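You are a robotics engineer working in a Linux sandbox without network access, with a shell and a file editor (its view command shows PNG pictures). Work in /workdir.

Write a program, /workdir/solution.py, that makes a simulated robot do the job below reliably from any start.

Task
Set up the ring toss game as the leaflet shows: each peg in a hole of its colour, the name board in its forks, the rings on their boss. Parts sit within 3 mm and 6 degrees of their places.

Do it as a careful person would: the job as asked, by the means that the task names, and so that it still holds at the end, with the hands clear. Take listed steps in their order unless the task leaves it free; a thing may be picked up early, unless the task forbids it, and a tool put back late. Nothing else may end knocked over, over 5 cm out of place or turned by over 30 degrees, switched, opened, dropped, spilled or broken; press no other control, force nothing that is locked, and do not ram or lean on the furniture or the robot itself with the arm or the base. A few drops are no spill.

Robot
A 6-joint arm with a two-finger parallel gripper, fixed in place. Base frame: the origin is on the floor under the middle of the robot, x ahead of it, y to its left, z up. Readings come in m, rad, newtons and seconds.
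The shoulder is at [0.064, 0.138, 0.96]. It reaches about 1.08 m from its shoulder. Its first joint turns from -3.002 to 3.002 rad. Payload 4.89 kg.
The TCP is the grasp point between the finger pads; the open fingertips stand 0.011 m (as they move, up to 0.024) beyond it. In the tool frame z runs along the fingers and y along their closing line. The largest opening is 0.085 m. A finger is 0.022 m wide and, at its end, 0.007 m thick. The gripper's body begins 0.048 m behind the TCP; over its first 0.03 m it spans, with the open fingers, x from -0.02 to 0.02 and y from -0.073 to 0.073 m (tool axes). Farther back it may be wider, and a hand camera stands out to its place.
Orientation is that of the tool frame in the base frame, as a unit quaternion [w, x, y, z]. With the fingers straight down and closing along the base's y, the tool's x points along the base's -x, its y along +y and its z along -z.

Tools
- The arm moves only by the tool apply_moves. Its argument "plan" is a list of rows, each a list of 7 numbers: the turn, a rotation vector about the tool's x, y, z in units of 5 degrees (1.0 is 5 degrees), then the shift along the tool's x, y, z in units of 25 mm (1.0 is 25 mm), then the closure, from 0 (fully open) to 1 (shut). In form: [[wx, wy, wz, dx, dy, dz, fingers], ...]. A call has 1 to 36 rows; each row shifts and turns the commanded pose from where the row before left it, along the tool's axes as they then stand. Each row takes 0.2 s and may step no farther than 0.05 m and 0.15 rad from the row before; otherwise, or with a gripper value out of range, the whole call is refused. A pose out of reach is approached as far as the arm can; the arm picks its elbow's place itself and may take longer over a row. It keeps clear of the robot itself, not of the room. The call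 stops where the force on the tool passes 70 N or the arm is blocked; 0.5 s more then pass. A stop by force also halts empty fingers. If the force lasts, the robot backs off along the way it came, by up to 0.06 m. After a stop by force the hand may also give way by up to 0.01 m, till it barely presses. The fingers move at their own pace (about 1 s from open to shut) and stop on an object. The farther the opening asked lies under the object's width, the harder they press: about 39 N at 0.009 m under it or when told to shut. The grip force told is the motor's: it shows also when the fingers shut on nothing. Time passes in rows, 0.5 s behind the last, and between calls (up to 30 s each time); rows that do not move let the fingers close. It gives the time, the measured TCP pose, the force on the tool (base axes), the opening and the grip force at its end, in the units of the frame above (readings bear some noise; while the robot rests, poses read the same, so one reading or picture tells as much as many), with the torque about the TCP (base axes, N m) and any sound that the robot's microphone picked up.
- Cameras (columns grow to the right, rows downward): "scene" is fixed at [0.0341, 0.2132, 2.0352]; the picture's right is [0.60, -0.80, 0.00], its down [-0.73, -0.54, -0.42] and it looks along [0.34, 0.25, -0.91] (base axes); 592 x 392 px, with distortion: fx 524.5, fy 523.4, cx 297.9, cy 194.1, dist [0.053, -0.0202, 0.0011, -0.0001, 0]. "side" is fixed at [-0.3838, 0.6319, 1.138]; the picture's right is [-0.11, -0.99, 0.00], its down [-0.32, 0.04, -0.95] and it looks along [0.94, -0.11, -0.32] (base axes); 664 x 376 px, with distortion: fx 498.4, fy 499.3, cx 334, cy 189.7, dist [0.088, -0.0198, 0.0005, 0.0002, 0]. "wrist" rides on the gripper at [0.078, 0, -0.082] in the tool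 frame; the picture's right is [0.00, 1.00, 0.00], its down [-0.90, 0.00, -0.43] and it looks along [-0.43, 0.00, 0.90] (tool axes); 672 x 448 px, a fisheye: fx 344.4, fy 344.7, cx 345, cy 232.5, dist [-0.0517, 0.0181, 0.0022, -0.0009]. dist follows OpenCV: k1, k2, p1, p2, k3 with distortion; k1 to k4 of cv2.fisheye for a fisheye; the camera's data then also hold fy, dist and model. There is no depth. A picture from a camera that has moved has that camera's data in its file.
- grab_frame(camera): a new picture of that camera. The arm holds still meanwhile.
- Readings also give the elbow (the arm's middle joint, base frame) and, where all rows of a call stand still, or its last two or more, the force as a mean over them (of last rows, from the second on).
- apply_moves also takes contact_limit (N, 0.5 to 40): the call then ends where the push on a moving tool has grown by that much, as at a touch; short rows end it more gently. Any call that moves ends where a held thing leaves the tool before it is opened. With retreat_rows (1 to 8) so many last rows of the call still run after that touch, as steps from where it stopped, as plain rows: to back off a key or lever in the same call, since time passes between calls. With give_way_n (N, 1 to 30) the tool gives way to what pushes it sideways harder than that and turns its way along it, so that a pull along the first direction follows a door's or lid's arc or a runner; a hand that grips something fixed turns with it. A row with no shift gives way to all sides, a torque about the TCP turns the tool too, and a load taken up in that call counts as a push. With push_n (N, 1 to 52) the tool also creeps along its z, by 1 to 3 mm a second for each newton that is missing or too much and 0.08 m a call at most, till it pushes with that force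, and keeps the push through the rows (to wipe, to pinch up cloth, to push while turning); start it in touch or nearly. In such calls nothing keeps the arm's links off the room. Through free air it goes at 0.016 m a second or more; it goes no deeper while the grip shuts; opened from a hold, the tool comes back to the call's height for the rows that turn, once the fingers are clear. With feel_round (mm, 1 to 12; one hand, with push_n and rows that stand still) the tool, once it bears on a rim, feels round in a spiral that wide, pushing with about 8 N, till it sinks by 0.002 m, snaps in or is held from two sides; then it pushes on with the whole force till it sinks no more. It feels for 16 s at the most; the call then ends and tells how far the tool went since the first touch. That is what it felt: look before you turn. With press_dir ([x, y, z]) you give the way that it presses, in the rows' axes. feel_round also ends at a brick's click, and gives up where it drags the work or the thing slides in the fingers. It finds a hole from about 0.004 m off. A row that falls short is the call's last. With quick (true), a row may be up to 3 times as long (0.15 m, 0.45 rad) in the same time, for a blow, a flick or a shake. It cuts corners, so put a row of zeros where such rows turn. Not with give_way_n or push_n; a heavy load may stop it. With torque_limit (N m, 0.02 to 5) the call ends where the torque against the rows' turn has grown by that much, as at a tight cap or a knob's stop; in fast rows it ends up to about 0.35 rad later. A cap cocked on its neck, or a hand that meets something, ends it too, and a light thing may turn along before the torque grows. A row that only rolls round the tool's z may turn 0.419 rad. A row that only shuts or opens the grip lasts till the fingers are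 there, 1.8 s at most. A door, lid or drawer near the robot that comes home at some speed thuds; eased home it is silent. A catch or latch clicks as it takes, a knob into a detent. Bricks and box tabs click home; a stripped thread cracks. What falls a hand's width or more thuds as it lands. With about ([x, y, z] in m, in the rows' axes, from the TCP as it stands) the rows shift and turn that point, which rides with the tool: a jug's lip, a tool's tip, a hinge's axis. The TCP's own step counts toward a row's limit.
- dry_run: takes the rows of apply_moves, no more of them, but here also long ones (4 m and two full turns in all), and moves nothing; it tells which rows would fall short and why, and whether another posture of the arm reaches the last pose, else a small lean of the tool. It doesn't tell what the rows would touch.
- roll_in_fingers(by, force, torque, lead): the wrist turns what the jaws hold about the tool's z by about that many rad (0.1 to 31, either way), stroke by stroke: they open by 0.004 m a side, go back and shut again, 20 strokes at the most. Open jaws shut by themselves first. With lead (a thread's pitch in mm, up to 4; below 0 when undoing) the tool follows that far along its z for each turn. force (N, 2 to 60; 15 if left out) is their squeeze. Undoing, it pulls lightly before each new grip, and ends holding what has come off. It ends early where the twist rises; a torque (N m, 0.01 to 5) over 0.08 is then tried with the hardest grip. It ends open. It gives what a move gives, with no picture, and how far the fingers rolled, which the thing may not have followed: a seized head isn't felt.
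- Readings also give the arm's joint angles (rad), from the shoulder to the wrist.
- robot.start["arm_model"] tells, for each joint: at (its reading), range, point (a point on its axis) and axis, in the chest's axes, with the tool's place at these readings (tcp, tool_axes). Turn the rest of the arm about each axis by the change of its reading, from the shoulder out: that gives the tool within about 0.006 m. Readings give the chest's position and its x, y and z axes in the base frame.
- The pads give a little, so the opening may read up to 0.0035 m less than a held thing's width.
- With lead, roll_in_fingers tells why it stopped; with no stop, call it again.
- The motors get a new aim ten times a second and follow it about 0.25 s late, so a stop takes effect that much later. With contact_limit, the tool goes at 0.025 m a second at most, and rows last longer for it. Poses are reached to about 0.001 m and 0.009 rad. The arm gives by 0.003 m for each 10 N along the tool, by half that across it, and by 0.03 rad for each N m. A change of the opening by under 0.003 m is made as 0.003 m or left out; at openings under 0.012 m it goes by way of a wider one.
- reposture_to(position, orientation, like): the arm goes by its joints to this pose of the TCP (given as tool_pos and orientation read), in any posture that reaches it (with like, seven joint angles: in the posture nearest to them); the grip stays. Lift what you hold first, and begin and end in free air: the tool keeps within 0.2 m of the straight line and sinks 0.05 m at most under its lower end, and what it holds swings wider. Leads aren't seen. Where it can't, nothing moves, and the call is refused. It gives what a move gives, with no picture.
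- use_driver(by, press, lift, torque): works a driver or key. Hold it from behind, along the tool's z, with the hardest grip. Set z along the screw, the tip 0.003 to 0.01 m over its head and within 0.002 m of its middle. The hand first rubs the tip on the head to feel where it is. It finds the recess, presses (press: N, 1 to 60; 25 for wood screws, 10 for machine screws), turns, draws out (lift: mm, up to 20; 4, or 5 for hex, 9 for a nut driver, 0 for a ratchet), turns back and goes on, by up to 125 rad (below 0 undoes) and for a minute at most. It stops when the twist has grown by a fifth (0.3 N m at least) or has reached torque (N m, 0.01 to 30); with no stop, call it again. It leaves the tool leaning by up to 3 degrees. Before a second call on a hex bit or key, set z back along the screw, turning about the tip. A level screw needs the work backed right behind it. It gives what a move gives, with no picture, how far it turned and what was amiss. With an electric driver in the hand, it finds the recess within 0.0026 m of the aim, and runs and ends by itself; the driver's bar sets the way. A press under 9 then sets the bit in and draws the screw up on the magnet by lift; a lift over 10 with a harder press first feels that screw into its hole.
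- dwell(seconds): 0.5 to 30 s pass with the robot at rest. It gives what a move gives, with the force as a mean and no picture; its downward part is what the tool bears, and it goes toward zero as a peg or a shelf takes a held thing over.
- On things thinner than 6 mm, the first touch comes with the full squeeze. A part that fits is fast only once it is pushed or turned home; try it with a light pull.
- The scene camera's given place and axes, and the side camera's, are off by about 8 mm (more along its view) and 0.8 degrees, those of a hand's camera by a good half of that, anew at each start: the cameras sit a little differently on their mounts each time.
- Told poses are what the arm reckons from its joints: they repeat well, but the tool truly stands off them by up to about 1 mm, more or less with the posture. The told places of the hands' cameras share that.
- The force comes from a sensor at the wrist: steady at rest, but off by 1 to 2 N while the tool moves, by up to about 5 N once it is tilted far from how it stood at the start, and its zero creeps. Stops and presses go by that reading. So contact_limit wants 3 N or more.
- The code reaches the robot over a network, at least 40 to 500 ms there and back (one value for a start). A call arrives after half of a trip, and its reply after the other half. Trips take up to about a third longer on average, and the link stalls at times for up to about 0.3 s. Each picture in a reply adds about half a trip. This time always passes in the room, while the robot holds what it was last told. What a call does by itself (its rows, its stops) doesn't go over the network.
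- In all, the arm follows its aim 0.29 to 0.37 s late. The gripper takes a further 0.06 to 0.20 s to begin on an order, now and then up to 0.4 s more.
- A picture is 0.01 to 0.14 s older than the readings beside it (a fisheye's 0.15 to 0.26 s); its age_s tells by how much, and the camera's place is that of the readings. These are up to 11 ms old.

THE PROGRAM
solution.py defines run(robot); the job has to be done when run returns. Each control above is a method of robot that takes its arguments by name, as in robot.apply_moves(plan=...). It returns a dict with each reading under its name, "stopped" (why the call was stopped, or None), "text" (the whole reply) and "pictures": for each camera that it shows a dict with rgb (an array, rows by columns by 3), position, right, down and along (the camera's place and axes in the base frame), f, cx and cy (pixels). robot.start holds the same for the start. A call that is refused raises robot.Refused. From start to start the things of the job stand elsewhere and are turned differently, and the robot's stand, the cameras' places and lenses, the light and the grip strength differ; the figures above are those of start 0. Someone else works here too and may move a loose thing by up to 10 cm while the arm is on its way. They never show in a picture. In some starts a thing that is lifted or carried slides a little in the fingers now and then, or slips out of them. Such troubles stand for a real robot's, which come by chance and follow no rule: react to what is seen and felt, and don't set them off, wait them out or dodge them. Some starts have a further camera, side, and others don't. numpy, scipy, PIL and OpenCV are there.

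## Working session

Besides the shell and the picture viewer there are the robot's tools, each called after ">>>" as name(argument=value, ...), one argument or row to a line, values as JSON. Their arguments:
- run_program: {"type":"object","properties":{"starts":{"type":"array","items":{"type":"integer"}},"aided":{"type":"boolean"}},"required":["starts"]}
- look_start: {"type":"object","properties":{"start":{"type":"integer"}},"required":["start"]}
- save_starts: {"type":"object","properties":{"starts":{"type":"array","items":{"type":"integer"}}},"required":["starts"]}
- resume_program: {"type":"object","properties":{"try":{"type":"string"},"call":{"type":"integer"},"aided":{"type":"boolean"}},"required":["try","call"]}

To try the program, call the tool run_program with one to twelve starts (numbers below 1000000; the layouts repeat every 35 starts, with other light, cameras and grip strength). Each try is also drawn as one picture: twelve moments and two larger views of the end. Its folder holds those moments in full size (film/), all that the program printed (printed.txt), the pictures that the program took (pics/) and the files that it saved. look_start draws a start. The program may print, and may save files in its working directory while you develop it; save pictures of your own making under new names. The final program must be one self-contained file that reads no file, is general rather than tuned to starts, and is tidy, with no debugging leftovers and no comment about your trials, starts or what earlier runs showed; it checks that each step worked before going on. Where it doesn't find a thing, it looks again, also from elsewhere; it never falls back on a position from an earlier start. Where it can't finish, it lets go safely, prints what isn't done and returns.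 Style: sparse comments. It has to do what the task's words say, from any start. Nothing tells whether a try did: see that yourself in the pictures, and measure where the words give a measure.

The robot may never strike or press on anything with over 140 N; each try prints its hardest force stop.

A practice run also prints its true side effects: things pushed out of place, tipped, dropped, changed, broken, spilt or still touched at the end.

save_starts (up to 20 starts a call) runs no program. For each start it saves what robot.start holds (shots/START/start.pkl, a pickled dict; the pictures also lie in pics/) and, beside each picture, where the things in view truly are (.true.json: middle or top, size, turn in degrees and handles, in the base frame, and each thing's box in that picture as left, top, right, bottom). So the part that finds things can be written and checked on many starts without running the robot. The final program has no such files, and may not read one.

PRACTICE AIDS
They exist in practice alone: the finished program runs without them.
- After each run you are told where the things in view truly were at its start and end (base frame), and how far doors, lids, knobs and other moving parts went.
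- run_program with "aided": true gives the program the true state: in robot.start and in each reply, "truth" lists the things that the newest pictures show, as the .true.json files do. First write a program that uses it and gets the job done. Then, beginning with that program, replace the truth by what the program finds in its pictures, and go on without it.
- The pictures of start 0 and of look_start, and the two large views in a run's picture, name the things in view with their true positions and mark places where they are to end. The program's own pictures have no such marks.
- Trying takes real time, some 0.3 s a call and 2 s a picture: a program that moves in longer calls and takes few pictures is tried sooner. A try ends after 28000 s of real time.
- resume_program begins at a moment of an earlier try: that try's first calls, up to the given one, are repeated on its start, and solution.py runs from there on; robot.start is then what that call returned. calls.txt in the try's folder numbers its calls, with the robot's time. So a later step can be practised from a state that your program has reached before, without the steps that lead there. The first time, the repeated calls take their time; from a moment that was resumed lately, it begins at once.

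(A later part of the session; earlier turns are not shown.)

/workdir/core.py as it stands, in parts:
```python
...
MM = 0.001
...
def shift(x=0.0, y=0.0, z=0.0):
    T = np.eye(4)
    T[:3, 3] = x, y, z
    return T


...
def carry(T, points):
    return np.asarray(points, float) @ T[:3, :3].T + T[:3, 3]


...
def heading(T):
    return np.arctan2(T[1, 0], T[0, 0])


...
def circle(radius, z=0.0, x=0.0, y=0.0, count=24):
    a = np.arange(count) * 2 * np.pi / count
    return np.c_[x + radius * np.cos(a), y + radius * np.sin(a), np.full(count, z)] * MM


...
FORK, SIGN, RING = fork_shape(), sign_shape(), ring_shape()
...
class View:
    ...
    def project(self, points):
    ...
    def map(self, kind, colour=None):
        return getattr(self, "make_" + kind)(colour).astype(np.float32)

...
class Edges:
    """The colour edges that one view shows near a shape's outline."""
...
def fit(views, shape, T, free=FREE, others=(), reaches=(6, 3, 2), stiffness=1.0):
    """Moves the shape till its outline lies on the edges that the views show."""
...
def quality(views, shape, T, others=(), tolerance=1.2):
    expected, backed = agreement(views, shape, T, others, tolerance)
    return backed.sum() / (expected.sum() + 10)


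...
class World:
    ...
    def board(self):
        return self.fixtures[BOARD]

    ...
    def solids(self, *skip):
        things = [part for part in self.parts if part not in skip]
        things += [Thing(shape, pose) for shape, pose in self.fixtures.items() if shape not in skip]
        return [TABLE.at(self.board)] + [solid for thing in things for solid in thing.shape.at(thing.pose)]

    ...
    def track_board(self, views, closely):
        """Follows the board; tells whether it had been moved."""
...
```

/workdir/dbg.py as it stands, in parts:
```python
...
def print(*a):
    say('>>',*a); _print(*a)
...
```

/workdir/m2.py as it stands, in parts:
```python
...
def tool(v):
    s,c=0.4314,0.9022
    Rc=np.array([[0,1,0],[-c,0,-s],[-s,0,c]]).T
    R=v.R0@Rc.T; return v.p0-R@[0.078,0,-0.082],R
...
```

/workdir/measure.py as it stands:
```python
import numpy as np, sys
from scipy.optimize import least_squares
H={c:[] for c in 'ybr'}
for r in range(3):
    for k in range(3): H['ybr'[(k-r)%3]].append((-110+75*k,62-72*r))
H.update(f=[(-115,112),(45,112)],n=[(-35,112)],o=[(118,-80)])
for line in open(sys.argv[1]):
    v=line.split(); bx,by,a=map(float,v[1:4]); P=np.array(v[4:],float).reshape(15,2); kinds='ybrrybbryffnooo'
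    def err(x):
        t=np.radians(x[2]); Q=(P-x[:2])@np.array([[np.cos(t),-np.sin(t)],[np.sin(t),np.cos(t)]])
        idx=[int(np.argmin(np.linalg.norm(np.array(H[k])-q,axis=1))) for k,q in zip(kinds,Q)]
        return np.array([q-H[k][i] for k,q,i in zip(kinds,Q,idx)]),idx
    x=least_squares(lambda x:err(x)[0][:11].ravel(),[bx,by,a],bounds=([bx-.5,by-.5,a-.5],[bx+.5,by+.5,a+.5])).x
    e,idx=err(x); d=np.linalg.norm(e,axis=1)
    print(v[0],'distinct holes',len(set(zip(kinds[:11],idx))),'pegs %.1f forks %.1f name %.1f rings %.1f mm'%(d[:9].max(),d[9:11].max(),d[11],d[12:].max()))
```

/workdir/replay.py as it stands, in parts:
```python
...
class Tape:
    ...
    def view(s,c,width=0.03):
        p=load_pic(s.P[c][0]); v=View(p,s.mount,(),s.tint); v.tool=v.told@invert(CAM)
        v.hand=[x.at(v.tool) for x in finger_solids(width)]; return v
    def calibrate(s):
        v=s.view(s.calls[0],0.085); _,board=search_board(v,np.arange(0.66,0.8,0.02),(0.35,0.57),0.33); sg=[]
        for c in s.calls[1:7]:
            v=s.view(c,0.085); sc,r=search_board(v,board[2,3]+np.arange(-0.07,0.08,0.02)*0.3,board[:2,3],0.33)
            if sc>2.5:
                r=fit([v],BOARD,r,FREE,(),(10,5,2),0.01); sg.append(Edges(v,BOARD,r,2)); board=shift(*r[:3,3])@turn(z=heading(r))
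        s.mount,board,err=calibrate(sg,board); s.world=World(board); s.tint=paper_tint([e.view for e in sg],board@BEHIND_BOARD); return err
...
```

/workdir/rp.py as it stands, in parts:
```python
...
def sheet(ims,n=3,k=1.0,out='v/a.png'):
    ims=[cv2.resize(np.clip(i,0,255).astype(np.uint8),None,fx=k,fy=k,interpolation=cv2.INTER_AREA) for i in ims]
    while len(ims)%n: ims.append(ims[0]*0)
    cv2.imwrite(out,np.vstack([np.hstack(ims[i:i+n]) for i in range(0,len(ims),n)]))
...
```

View /workdir/v/c.png

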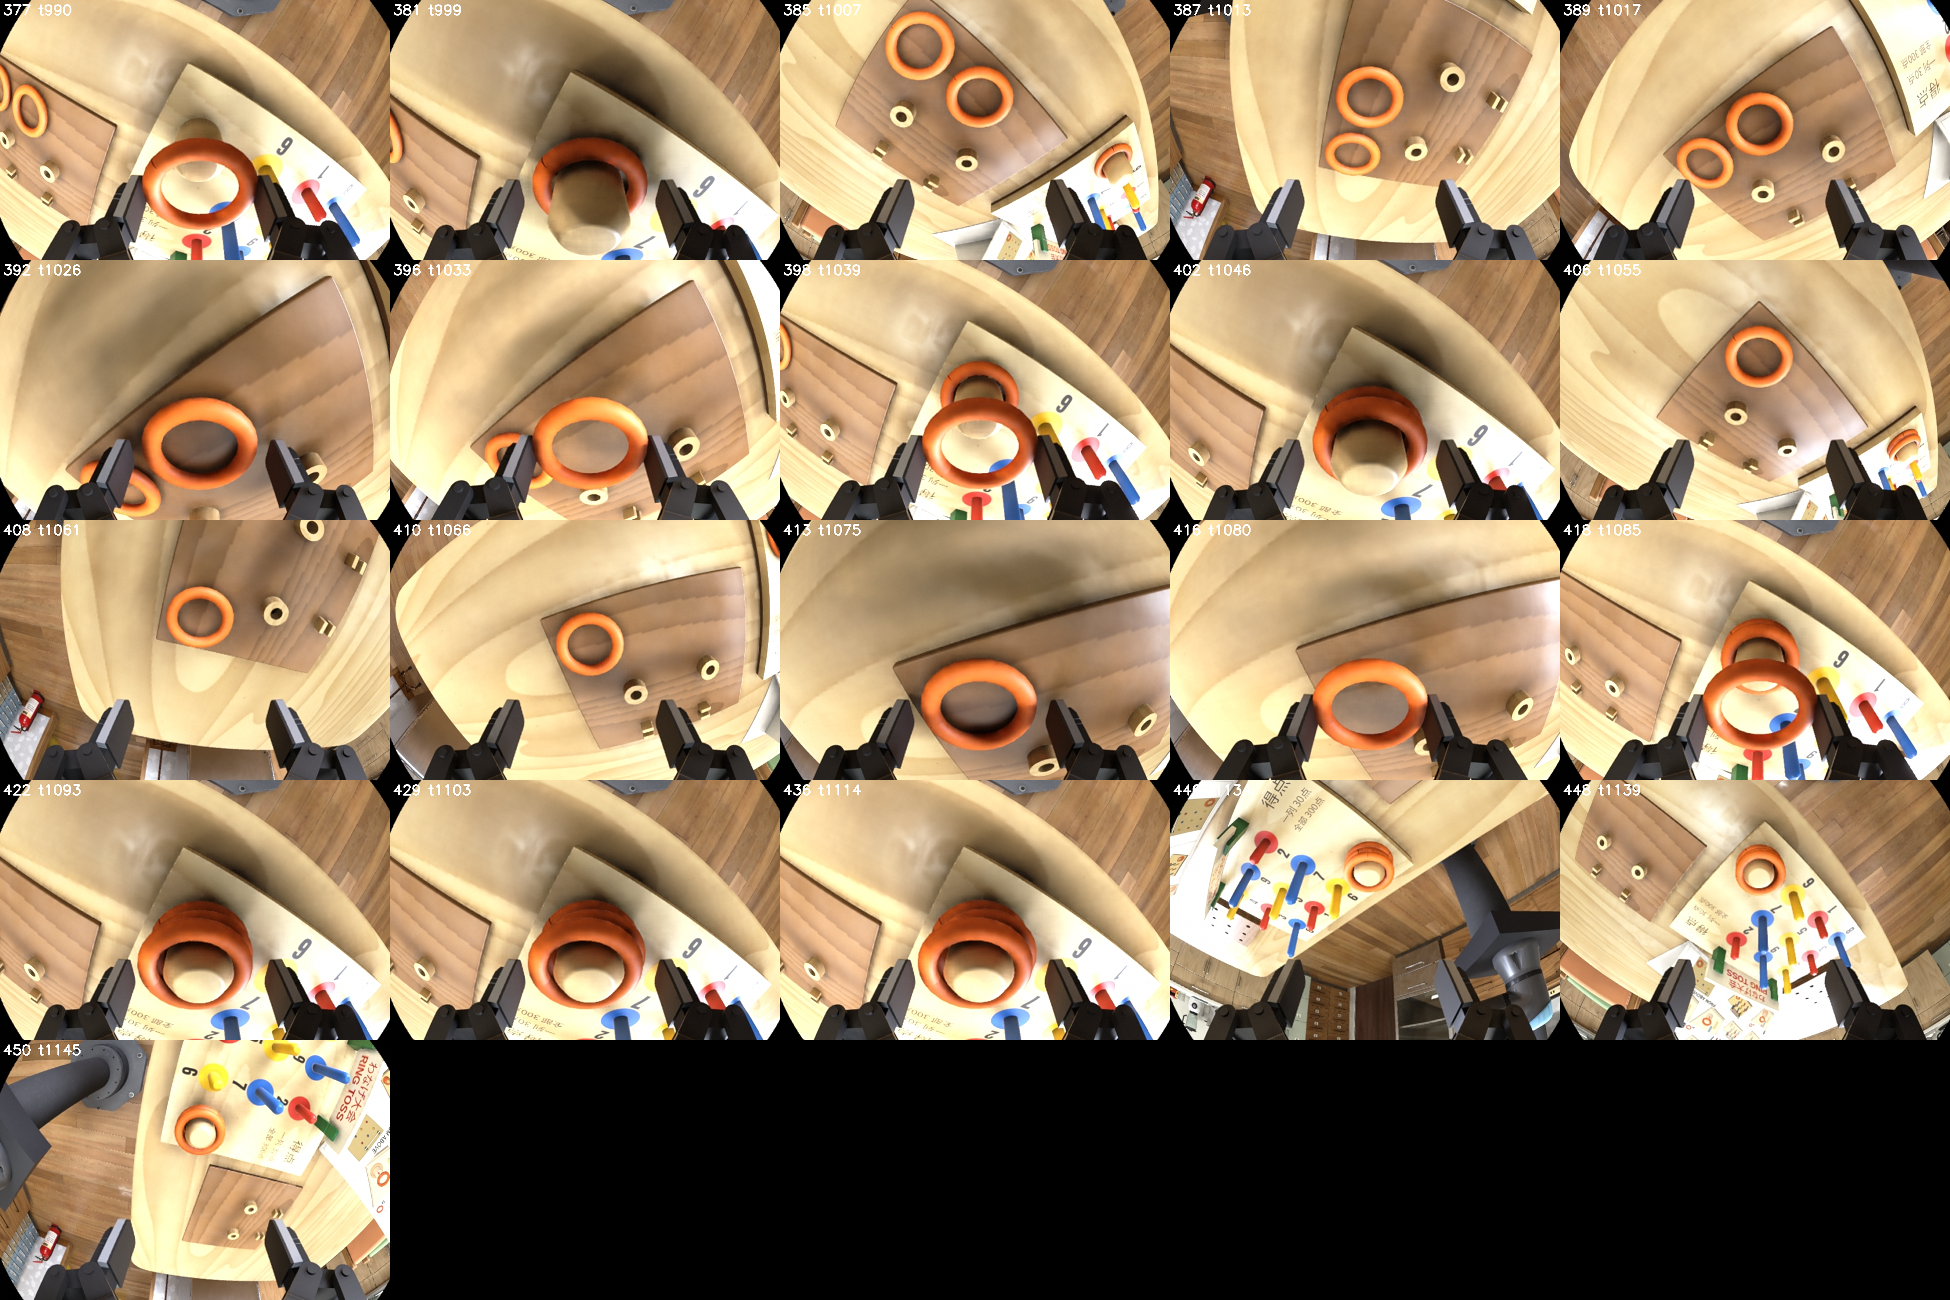

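View /workdir/v/a.png

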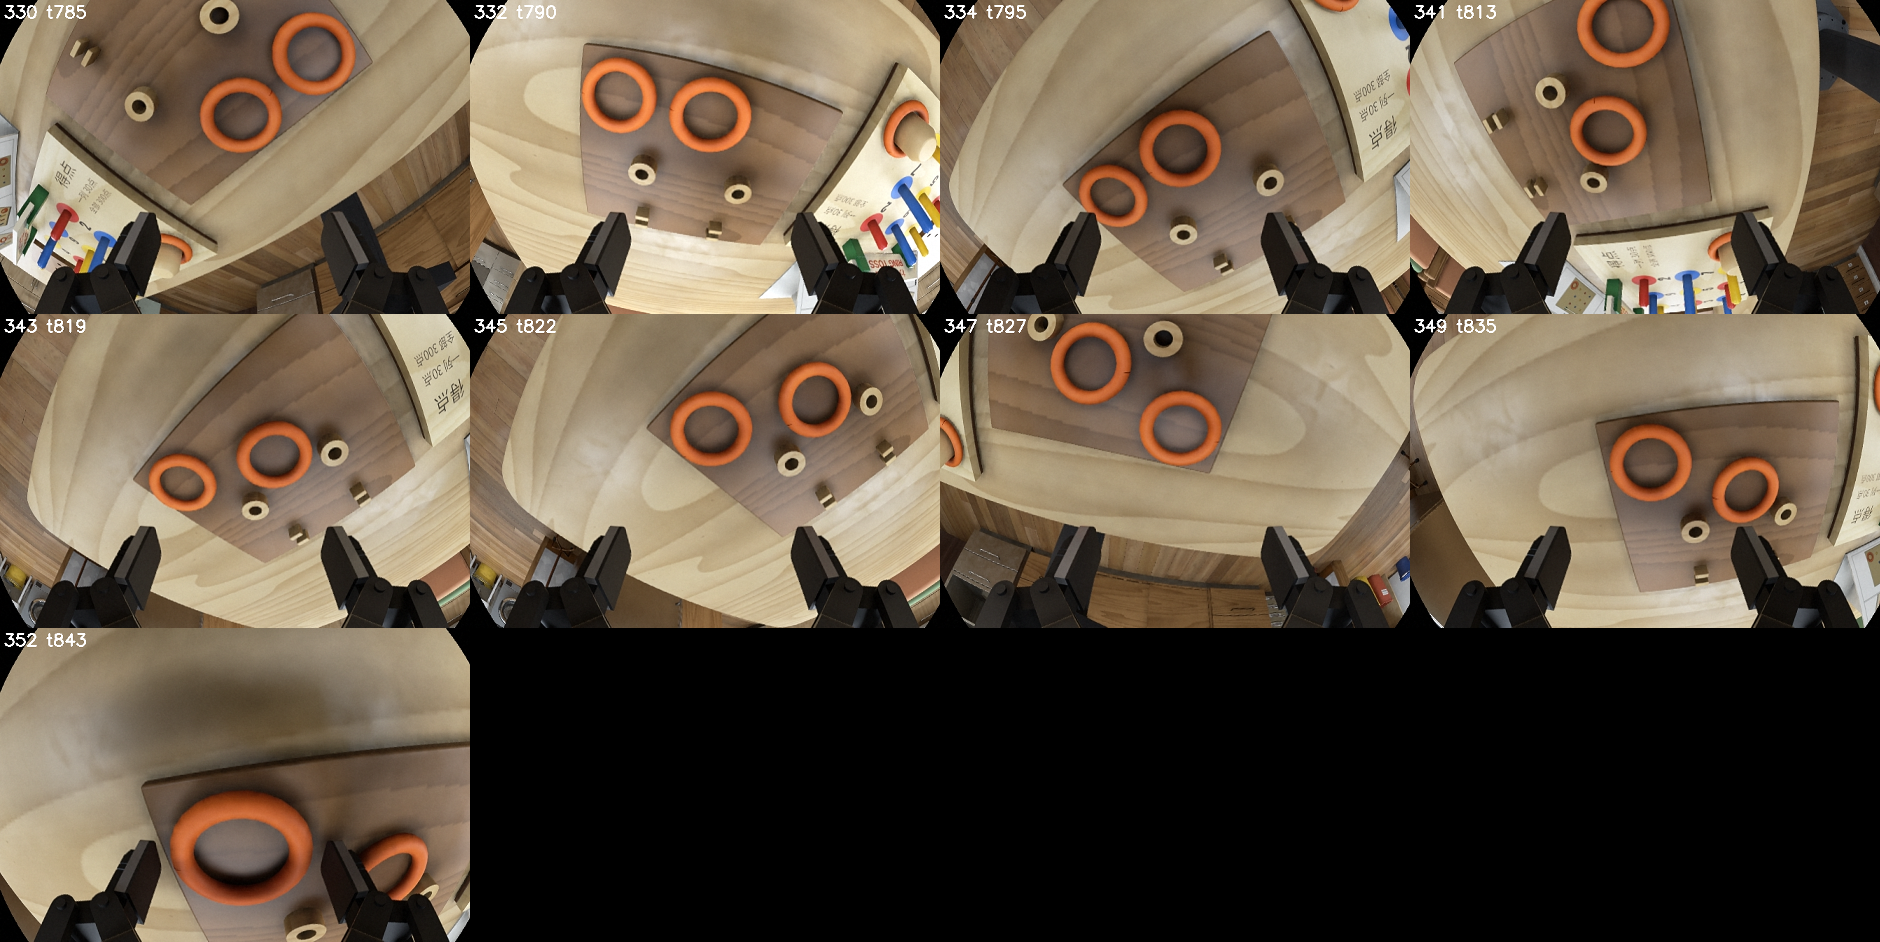

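```bash
cd /workdir && for f in 28 42 43 45 46 53 60; do echo $f $(python measure.py end$f.txt | awk '{print $(NF-1)}' | sort -n | tr '\n' ' '); done; grep -l centred runs/*/printed.txt | wc -l; grep -h centred runs/04[2-7]*/printed.txt | head -70; cat dbg.py | sed -n 1,80p
```

```text
28 0.6 0.7 0.9 1.0 1.0 1.1 1.3 1.4 1.6 1.8 2.8 3.1
42 0.6 0.7 0.8 0.8 0.8 1.0 1.0 1.0 1.2 1.8 2.2 2.9
43 0.1 0.8 0.8 1.0 1.1 1.2 1.3 1.5 1.5 2.0 3.2
45 0.5 0.6 0.7 0.8 0.8 1.0 1.0 1.2 1.2 1.2 1.3 2.1
46 0.3 0.5 0.9 1.1 1.1 1.1 1.1 1.3 1.3 1.4 1.5 1.9
53 0.7 0.8 0.8 0.8 0.9 1.2 1.4 1.4 1.6 1.6 1.7 2.8
60 0.2 0.4 0.5 0.5 0.5 0.7 0.8 1.1 1.2 1.6 1.9 2.9
0


import pickle, time
class DEBUG:
    log=[]; lines=[]
    @staticmethod
    def start(job):
        DEBUG.job=job; DEBUG.t0=time.time(); r=job.robot; grab=r.grab_frame
        def g(**k):
            o=grab(**k); p=dict(o['pictures'][k['camera']]); p['rgb']=cv2.imencode('.png',np.ascontiguousarray(p['rgb']))[1]
            w=job.world
            DEBUG.log.append(dict(pic=p,tool=job.arm.pose,width=job.arm.width,truth=o.get('truth'),mount=job.mount,t=job.arm.reading['time_s'],
              held=job.held and (job.held.shape.name,job.grasp.pose), fix=w and {k.name:v for k,v in w.fixtures.items()},loc=w and [k.name for k in w.located],parts=w and [(q.shape.name,q.pose) for q in w.parts]))
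            return o
        class R:
            start=r.start; apply_moves=r.apply_moves; reposture_to=r.reposture_to; grab_frame=staticmethod(g); Refused=r.Refused
        job.robot=R
    @staticmethod
    def rings():
        t=[np.array(x['centre'])*1000 for x in DEBUG.log[-1]['truth'] or [] if 'orange' in x['name'] and x['centre'][2]>0.745]
        return max(t,key=lambda c:c[2]) if t else ''
    @staticmethod
    def end():
        pickle.dump(DEBUG.log,open('log.pkl','wb'))
        print('real %.0fs cpu %.0fs pics %d'%(time.time()-DEBUG.t0,time.process_time(),len(DEBUG.log)))
_print=print
def say(*a):
    if not a: return
    f=lambda x:('%.1f'%x if abs(x)>=3 else '%.2f'%x) if isinstance(x,(float,np.floating)) else '['+' '.join(map(f,x))+']' if isinstance(x,(np.ndarray,list)) else str(x)
    with open('trace.txt','a') as o: o.write('%d #%d '%(DEBUG.job.arm.reading['time_s'],len(DEBUG.log))+' '.join(map(f,a))+'\n')
def print(*a):
    say('>>',*a); _print(*a)
_run=run
def run(robot):
    try: _run(robot)
    except Exception:
        DEBUG.end(); raise
```

```bash
cd /workdir && grep -H centred runs/*/trace.txt | awk '{print}' | cut -c1-170 | tail -90; cat > t106.py <<'E'
from replay import *
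t=Tape(sys.argv[1]); t.calibrate(); w=t.world
c0=int(sys.argv[2])
vs=[t.view(c,0.085) for c in t.calls if c>=c0][-7:]
w.track_board(vs,True); print(w.board[:3,3]*1000,np.degrees(heading(w.board)))
others=w.solids(); ims=[]
for c,k in [tuple(map(int,a.split(':'))) for a in sys.argv[3:]]:
    v=t.view(c,0.085); pose=w.board@RING.places[k]
    fits=[fit([v],RING,shift(*o)@pose,(0,1),others) for o in itertools.product((0,-2*MM,2*MM),repeat=2)]
    q=[quality([v],RING,T,others) for T in fits]
    print(c,k,[(np.round((T-pose)[:2,3]*1000,1).tolist(),round(x,2)) for T,x in zip(fits,q)], 'tool',np.round((v.tool-pose)[:3,3]*1000,1),np.round(v.tool[:3,1],2))
    T=fits[int(np.argmax(q))]
    im=cv2.resize(np.ascontiguousarray(v.rgb[...,::-1]).astype(np.uint8),None,fx=2,fy=2,interpolation=cv2.INTER_CUBIC)
    e=Edges(v,RING,T,3,others)
    for p in v.project(carry(T,e.points)): cv2.circle(im,tuple(np.rint(p*2+.5).astype(int).tolist()),1,(255,0,0),-1)
    ims.append(im[360:880,380:980])
sheet(ims,3,1)
E
python t106.py 060_start1159 446 381:0 402:1 422:2 429:2 436:2
```

```text
runs/036_start0/trace.txt:154 #22   centred [-1.43 2.32 -0.00] [-0.47 2.68 0.00] [476.9 386.4 743.7] [477.0 389.0 750.0]
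runs/036_start0/trace.txt:165 #23   centred [0.38 -0.07 0.00] [-0.24 -0.30 0.00] [476.9 386.4 743.7] [477.0 386.0 750.0]
runs/036_start0/trace.txt:212 #30   centred [1.93 0.30 -0.01] [-1.65 -1.06 0.00] [476.7 386.6 755.7] [475.0 386.0 762.0]
runs/036_start0/trace.txt:222 #31   centred [-0.88 0.52 0.00] [0.31 0.97 0.00] [476.7 386.6 755.7] [477.0 387.0 762.0]
runs/036_start0/trace.txt:267 #38   centred [-1.62 1.08 -0.00] [0.49 1.88 0.00] [476.8 386.4 767.7] [478.0 389.0 774.0]
runs/036_start0/trace.txt:277 #39   centred [-0.69 0.64 -0.00] [0.09 0.94 0.00] [476.8 386.4 767.7] [477.0 387.0 774.0]
runs/036_start12/trace.txt:153 #22   centred [-1.58 0.72 0.00] [0.26 1.72 0.00] [377.6 493.6 744.6] [378.0 495.0 750.0]
runs/036_start12/trace.txt:163 #23   centred [0.08 0.14 -0.00] [-0.16 0.01 0.00] [377.6 493.6 744.6] [377.0 493.0 750.0]
runs/036_start12/trace.txt:205 #30   centred [1.89 0.97 0.00] [-1.84 -1.06 0.00] [377.5 493.5 756.6] [375.0 492.0 762.0]
runs/036_start12/trace.txt:214 #31   centred [1.36 0.39 0.00] [-1.07 -0.93 0.00] [377.5 493.5 756.6] [377.0 492.0 762.0]
runs/036_start12/trace.txt:257 #38   centred [-1.77 0.68 0.00] [0.40 1.85 0.00] [377.7 493.6 768.6] [378.0 495.0 774.0]
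runs/036_start12/trace.txt:267 #39   centred [1.85 -0.42 -0.00] [-0.65 -1.78 0.00] [377.7 493.6 768.6] [377.0 491.0 774.0]
runs/036_start12/trace.txt:277 #40   centred [-0.48 0.38 0.00] [-0.06 0.61 0.00] [377.7 493.6 768.6] [378.0 494.0 774.0]
runs/036_start13/trace.txt:149 #22   centred [-0.72 2.06 0.00] [-1.38 1.69 0.00] [446.6 501.3 743.6] [445.0 503.0 750.0]
runs/036_start13/trace.txt:158 #23   centred [-0.12 0.57 0.00] [-0.42 0.40 0.00] [446.6 501.3 743.6] [446.0 501.0 750.0]
runs/036_start13/trace.txt:199 #30   centred [2.31 1.28 0.00] [-2.29 -1.30 0.00] [446.7 501.4 755.6] [444.0 500.0 762.0]
runs/036_start13/trace.txt:208 #31   centred [0.37 1.13 0.00] [-1.16 0.27 0.00] [446.7 501.4 755.6] [446.0 502.0 762.0]
runs/036_start13/trace.txt:251 #38   centred [-1.57 0.71 0.01] [0.21 1.71 0.00] [446.6 501.1 767.6] [447.0 502.0 774.0]
runs/036_start13/trace.txt:260 #39   centred [-0.59 -0.08 0.00] [0.37 0.46 0.00] [446.6 501.1 767.6] [447.0 502.0 774.0]
runs/036_start20/trace.txt:152 #22   centred [-1.65 1.53 -0.00] [-0.39 2.21 0.00] [348.1 392.3 744.0] [348.0 395.0 750.0]
runs/036_start20/trace.txt:161 #23   centred [-0.37 0.02 -0.00] [0.19 0.32 0.00] [348.1 392.3 744.0] [348.0 393.0 750.0]
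runs/036_start20/trace.txt:202 #30   centred [2.29 0.86 -0.00] [-1.96 -1.46 0.00] [348.0 392.5 756.0] [346.0 391.0 762.0]
runs/036_start20/trace.txt:211 #31   centred [-1.01 0.23 0.00] [0.35 0.98 0.00] [348.0 392.5 756.0] [348.0 394.0 762.0]
runs/036_start20/trace.txt:253 #38   centred [-1.86 -0.10 -0.00] [1.09 1.51 0.00] [348.2 392.4 768.0] [350.0 394.0 774.0]
runs/036_start20/trace.txt:262 #39   centred [-0.70 -0.08 -0.00] [0.45 0.54 0.00] [348.2 392.4 768.0] [349.0 394.0 774.0]
runs/038_start1045/trace.txt:1481 #199   centred [-0.37 0.32 0.00] [-0.21 0.44 0.00] [379.1 423.4 744.4] [380.0 424.0 750.0]
runs/038_start1045/trace.txt:1525 #206   centred [-1.02 -0.04 0.00] [0.32 0.97 0.00] [379.2 423.5 756.4] [380.0 425.0 762.0]
runs/038_start1045/trace.txt:1606 #218   centred [0.23 2.50 -0.00] [-2.46 0.47 0.00] [379.2 423.5 768.4] [377.0 424.0 774.0]
runs/038_start1045/trace.txt:1616 #219   centred [0.11 1.71 -0.00] [-1.68 0.37 0.00] [379.2 423.5 768.4] [377.0 425.0 774.0]
runs/038_start1045/trace.txt:1626 #220   centred [0.34 0.79 -0.00] [-0.86 -0.11 0.00] [379.2 423.5 768.4] [377.0 424.0 774.0]
runs/038_start1046/trace.txt:900 #131   centred [-0.06 0.80 -0.00] [-0.74 0.31 0.00] [409.1 458.3 744.5] [408.0 459.0 750.0]
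runs/038_start1046/trace.txt:943 #138   centred [0.35 0.58 -0.00] [-0.66 -0.15 0.00] [409.1 458.3 756.5] [408.0 458.0 762.0]
runs/038_start1046/trace.txt:994 #147   centred [-0.15 0.55 0.00] [-0.48 0.31 0.00] [408.9 457.8 768.5] [408.0 458.0 774.0]
runs/044_start1065/trace.txt:1844 #134   centred [0.61 -0.29 0.00] [-0.05 -0.68 0.00] [286.0 400.4 744.0] [285.0 400.0 750.0]
runs/044_start1065/trace.txt:1900 #143   centred [1.04 0.10 0.00] [-0.60 -0.86 0.00] [286.3 400.8 756.0] [285.0 400.0 762.0]
runs/044_start1065/trace.txt:1955 #152   centred [-0.75 -0.48 0.00] [0.79 0.42 0.00] [286.0 400.8 768.0] [287.0 401.0 774.0]
runs/052_start1130/trace.txt:1358 #69   centred [-0.03 1.29 -0.00] [-1.21 0.45 0.00] [355.0 398.2 744.2] 
runs/052_start1130/trace.txt:1404 #76   centred [-0.41 0.92 0.00] [-0.74 0.69 0.00] [355.3 398.3 756.2] 
runs/052_start1130/trace.txt:1449 #83   centred [0.15 0.38 -0.00] [-0.40 -0.02 0.00] [355.3 398.3 768.2] 
[264.28418768 549.06223708 720.63235073] -44.72162381353567
381 0 [([-0.6, 0.1], np.float64(0.33)), ([-0.6, 0.1], np.float64(0.33)), ([-0.6, 0.1], np.float64(0.33)), ([-0.6, 0.1], np.float64(0.33)), ([-0.6, 0.1], np.float64(0.33)), ([-0.6, 0.1], np.float64(0.33)), ([0.7, 1.2], np.float64(0.14)), ([0.6, 3.3], np.float64(0.12)), ([-0.6, 0.1], np.float64(0.33))] tool [ 0.   0.8 19.8] [-0.97  0.25  0.  ]
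402 1 [([-0.4, 1.2], np.float64(0.43)), ([-0.1, -0.9], np.float64(0.19)), ([-0.4, 1.2], np.float64(0.43)), ([-0.4, 1.2], np.float64(0.42)), ([-0.4, 1.2], np.float64(0.42)), ([-0.4, 1.2], np.float64(0.42)), ([-0.4, 1.2], np.float64(0.42)), ([0.2, -2.6], np.float64(0.15)), ([-0.4, 1.2], np.float64(0.43))] tool [ 0.2  2.  20.2] [-0.97  0.26  0.  ]
422 2 [([1.9, -0.5], np.float64(0.42)), ([1.9, -0.6], np.float64(0.41)), ([1.9, -0.5], np.float64(0.42)), ([0.5, 0.2], np.float64(0.19)), ([0.4, -2.2], np.float64(0.14)), ([1.3, -0.1], np.float64(0.27)), ([1.9, -0.6], np.float64(0.41)), ([1.9, -0.5], np.float64(0.42)), ([1.9, -0.5], np.float64(0.41))] tool [-0.6  0.9 19.4] [-0.97  0.26 -0.  ]
429 2 [([2.2, -0.2], np.float64(0.46)), ([2.1, -0.2], np.float64(0.46)), ([2.1, -0.2], np.float64(0.46)), ([-0.4, 0.8], np.float64(0.15)), ([-1.0, -3.0], np.float64(0.12)), ([1.8, 0.2], np.float64(0.39)), ([2.2, -0.2], np.float64(0.47)), ([2.2, -0.2], np.float64(0.46)), ([2.2, -0.2], np.float64(0.46))] tool [-0.1  1.2 19.7] [-0.97  0.26 -0.  ]
436 2 [([2.3, -0.2], np.float64(0.54)), ([2.3, -0.2], np.float64(0.55)), ([2.3, -0.2], np.float64(0.54)), ([-0.4, 0.8], np.float64(0.17)), ([-1.7, -3.7], np.float64(0.14)), ([2.2, -0.2], np.float64(0.54)), ([2.3, -0.2], np.float64(0.55)), ([2.3, -0.2], np.float64(0.55)), ([2.3, -0.2], np.float64(0.55))] tool [-0.2  1.2 20. ] [-0.97  0.26 -0.  ]
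```

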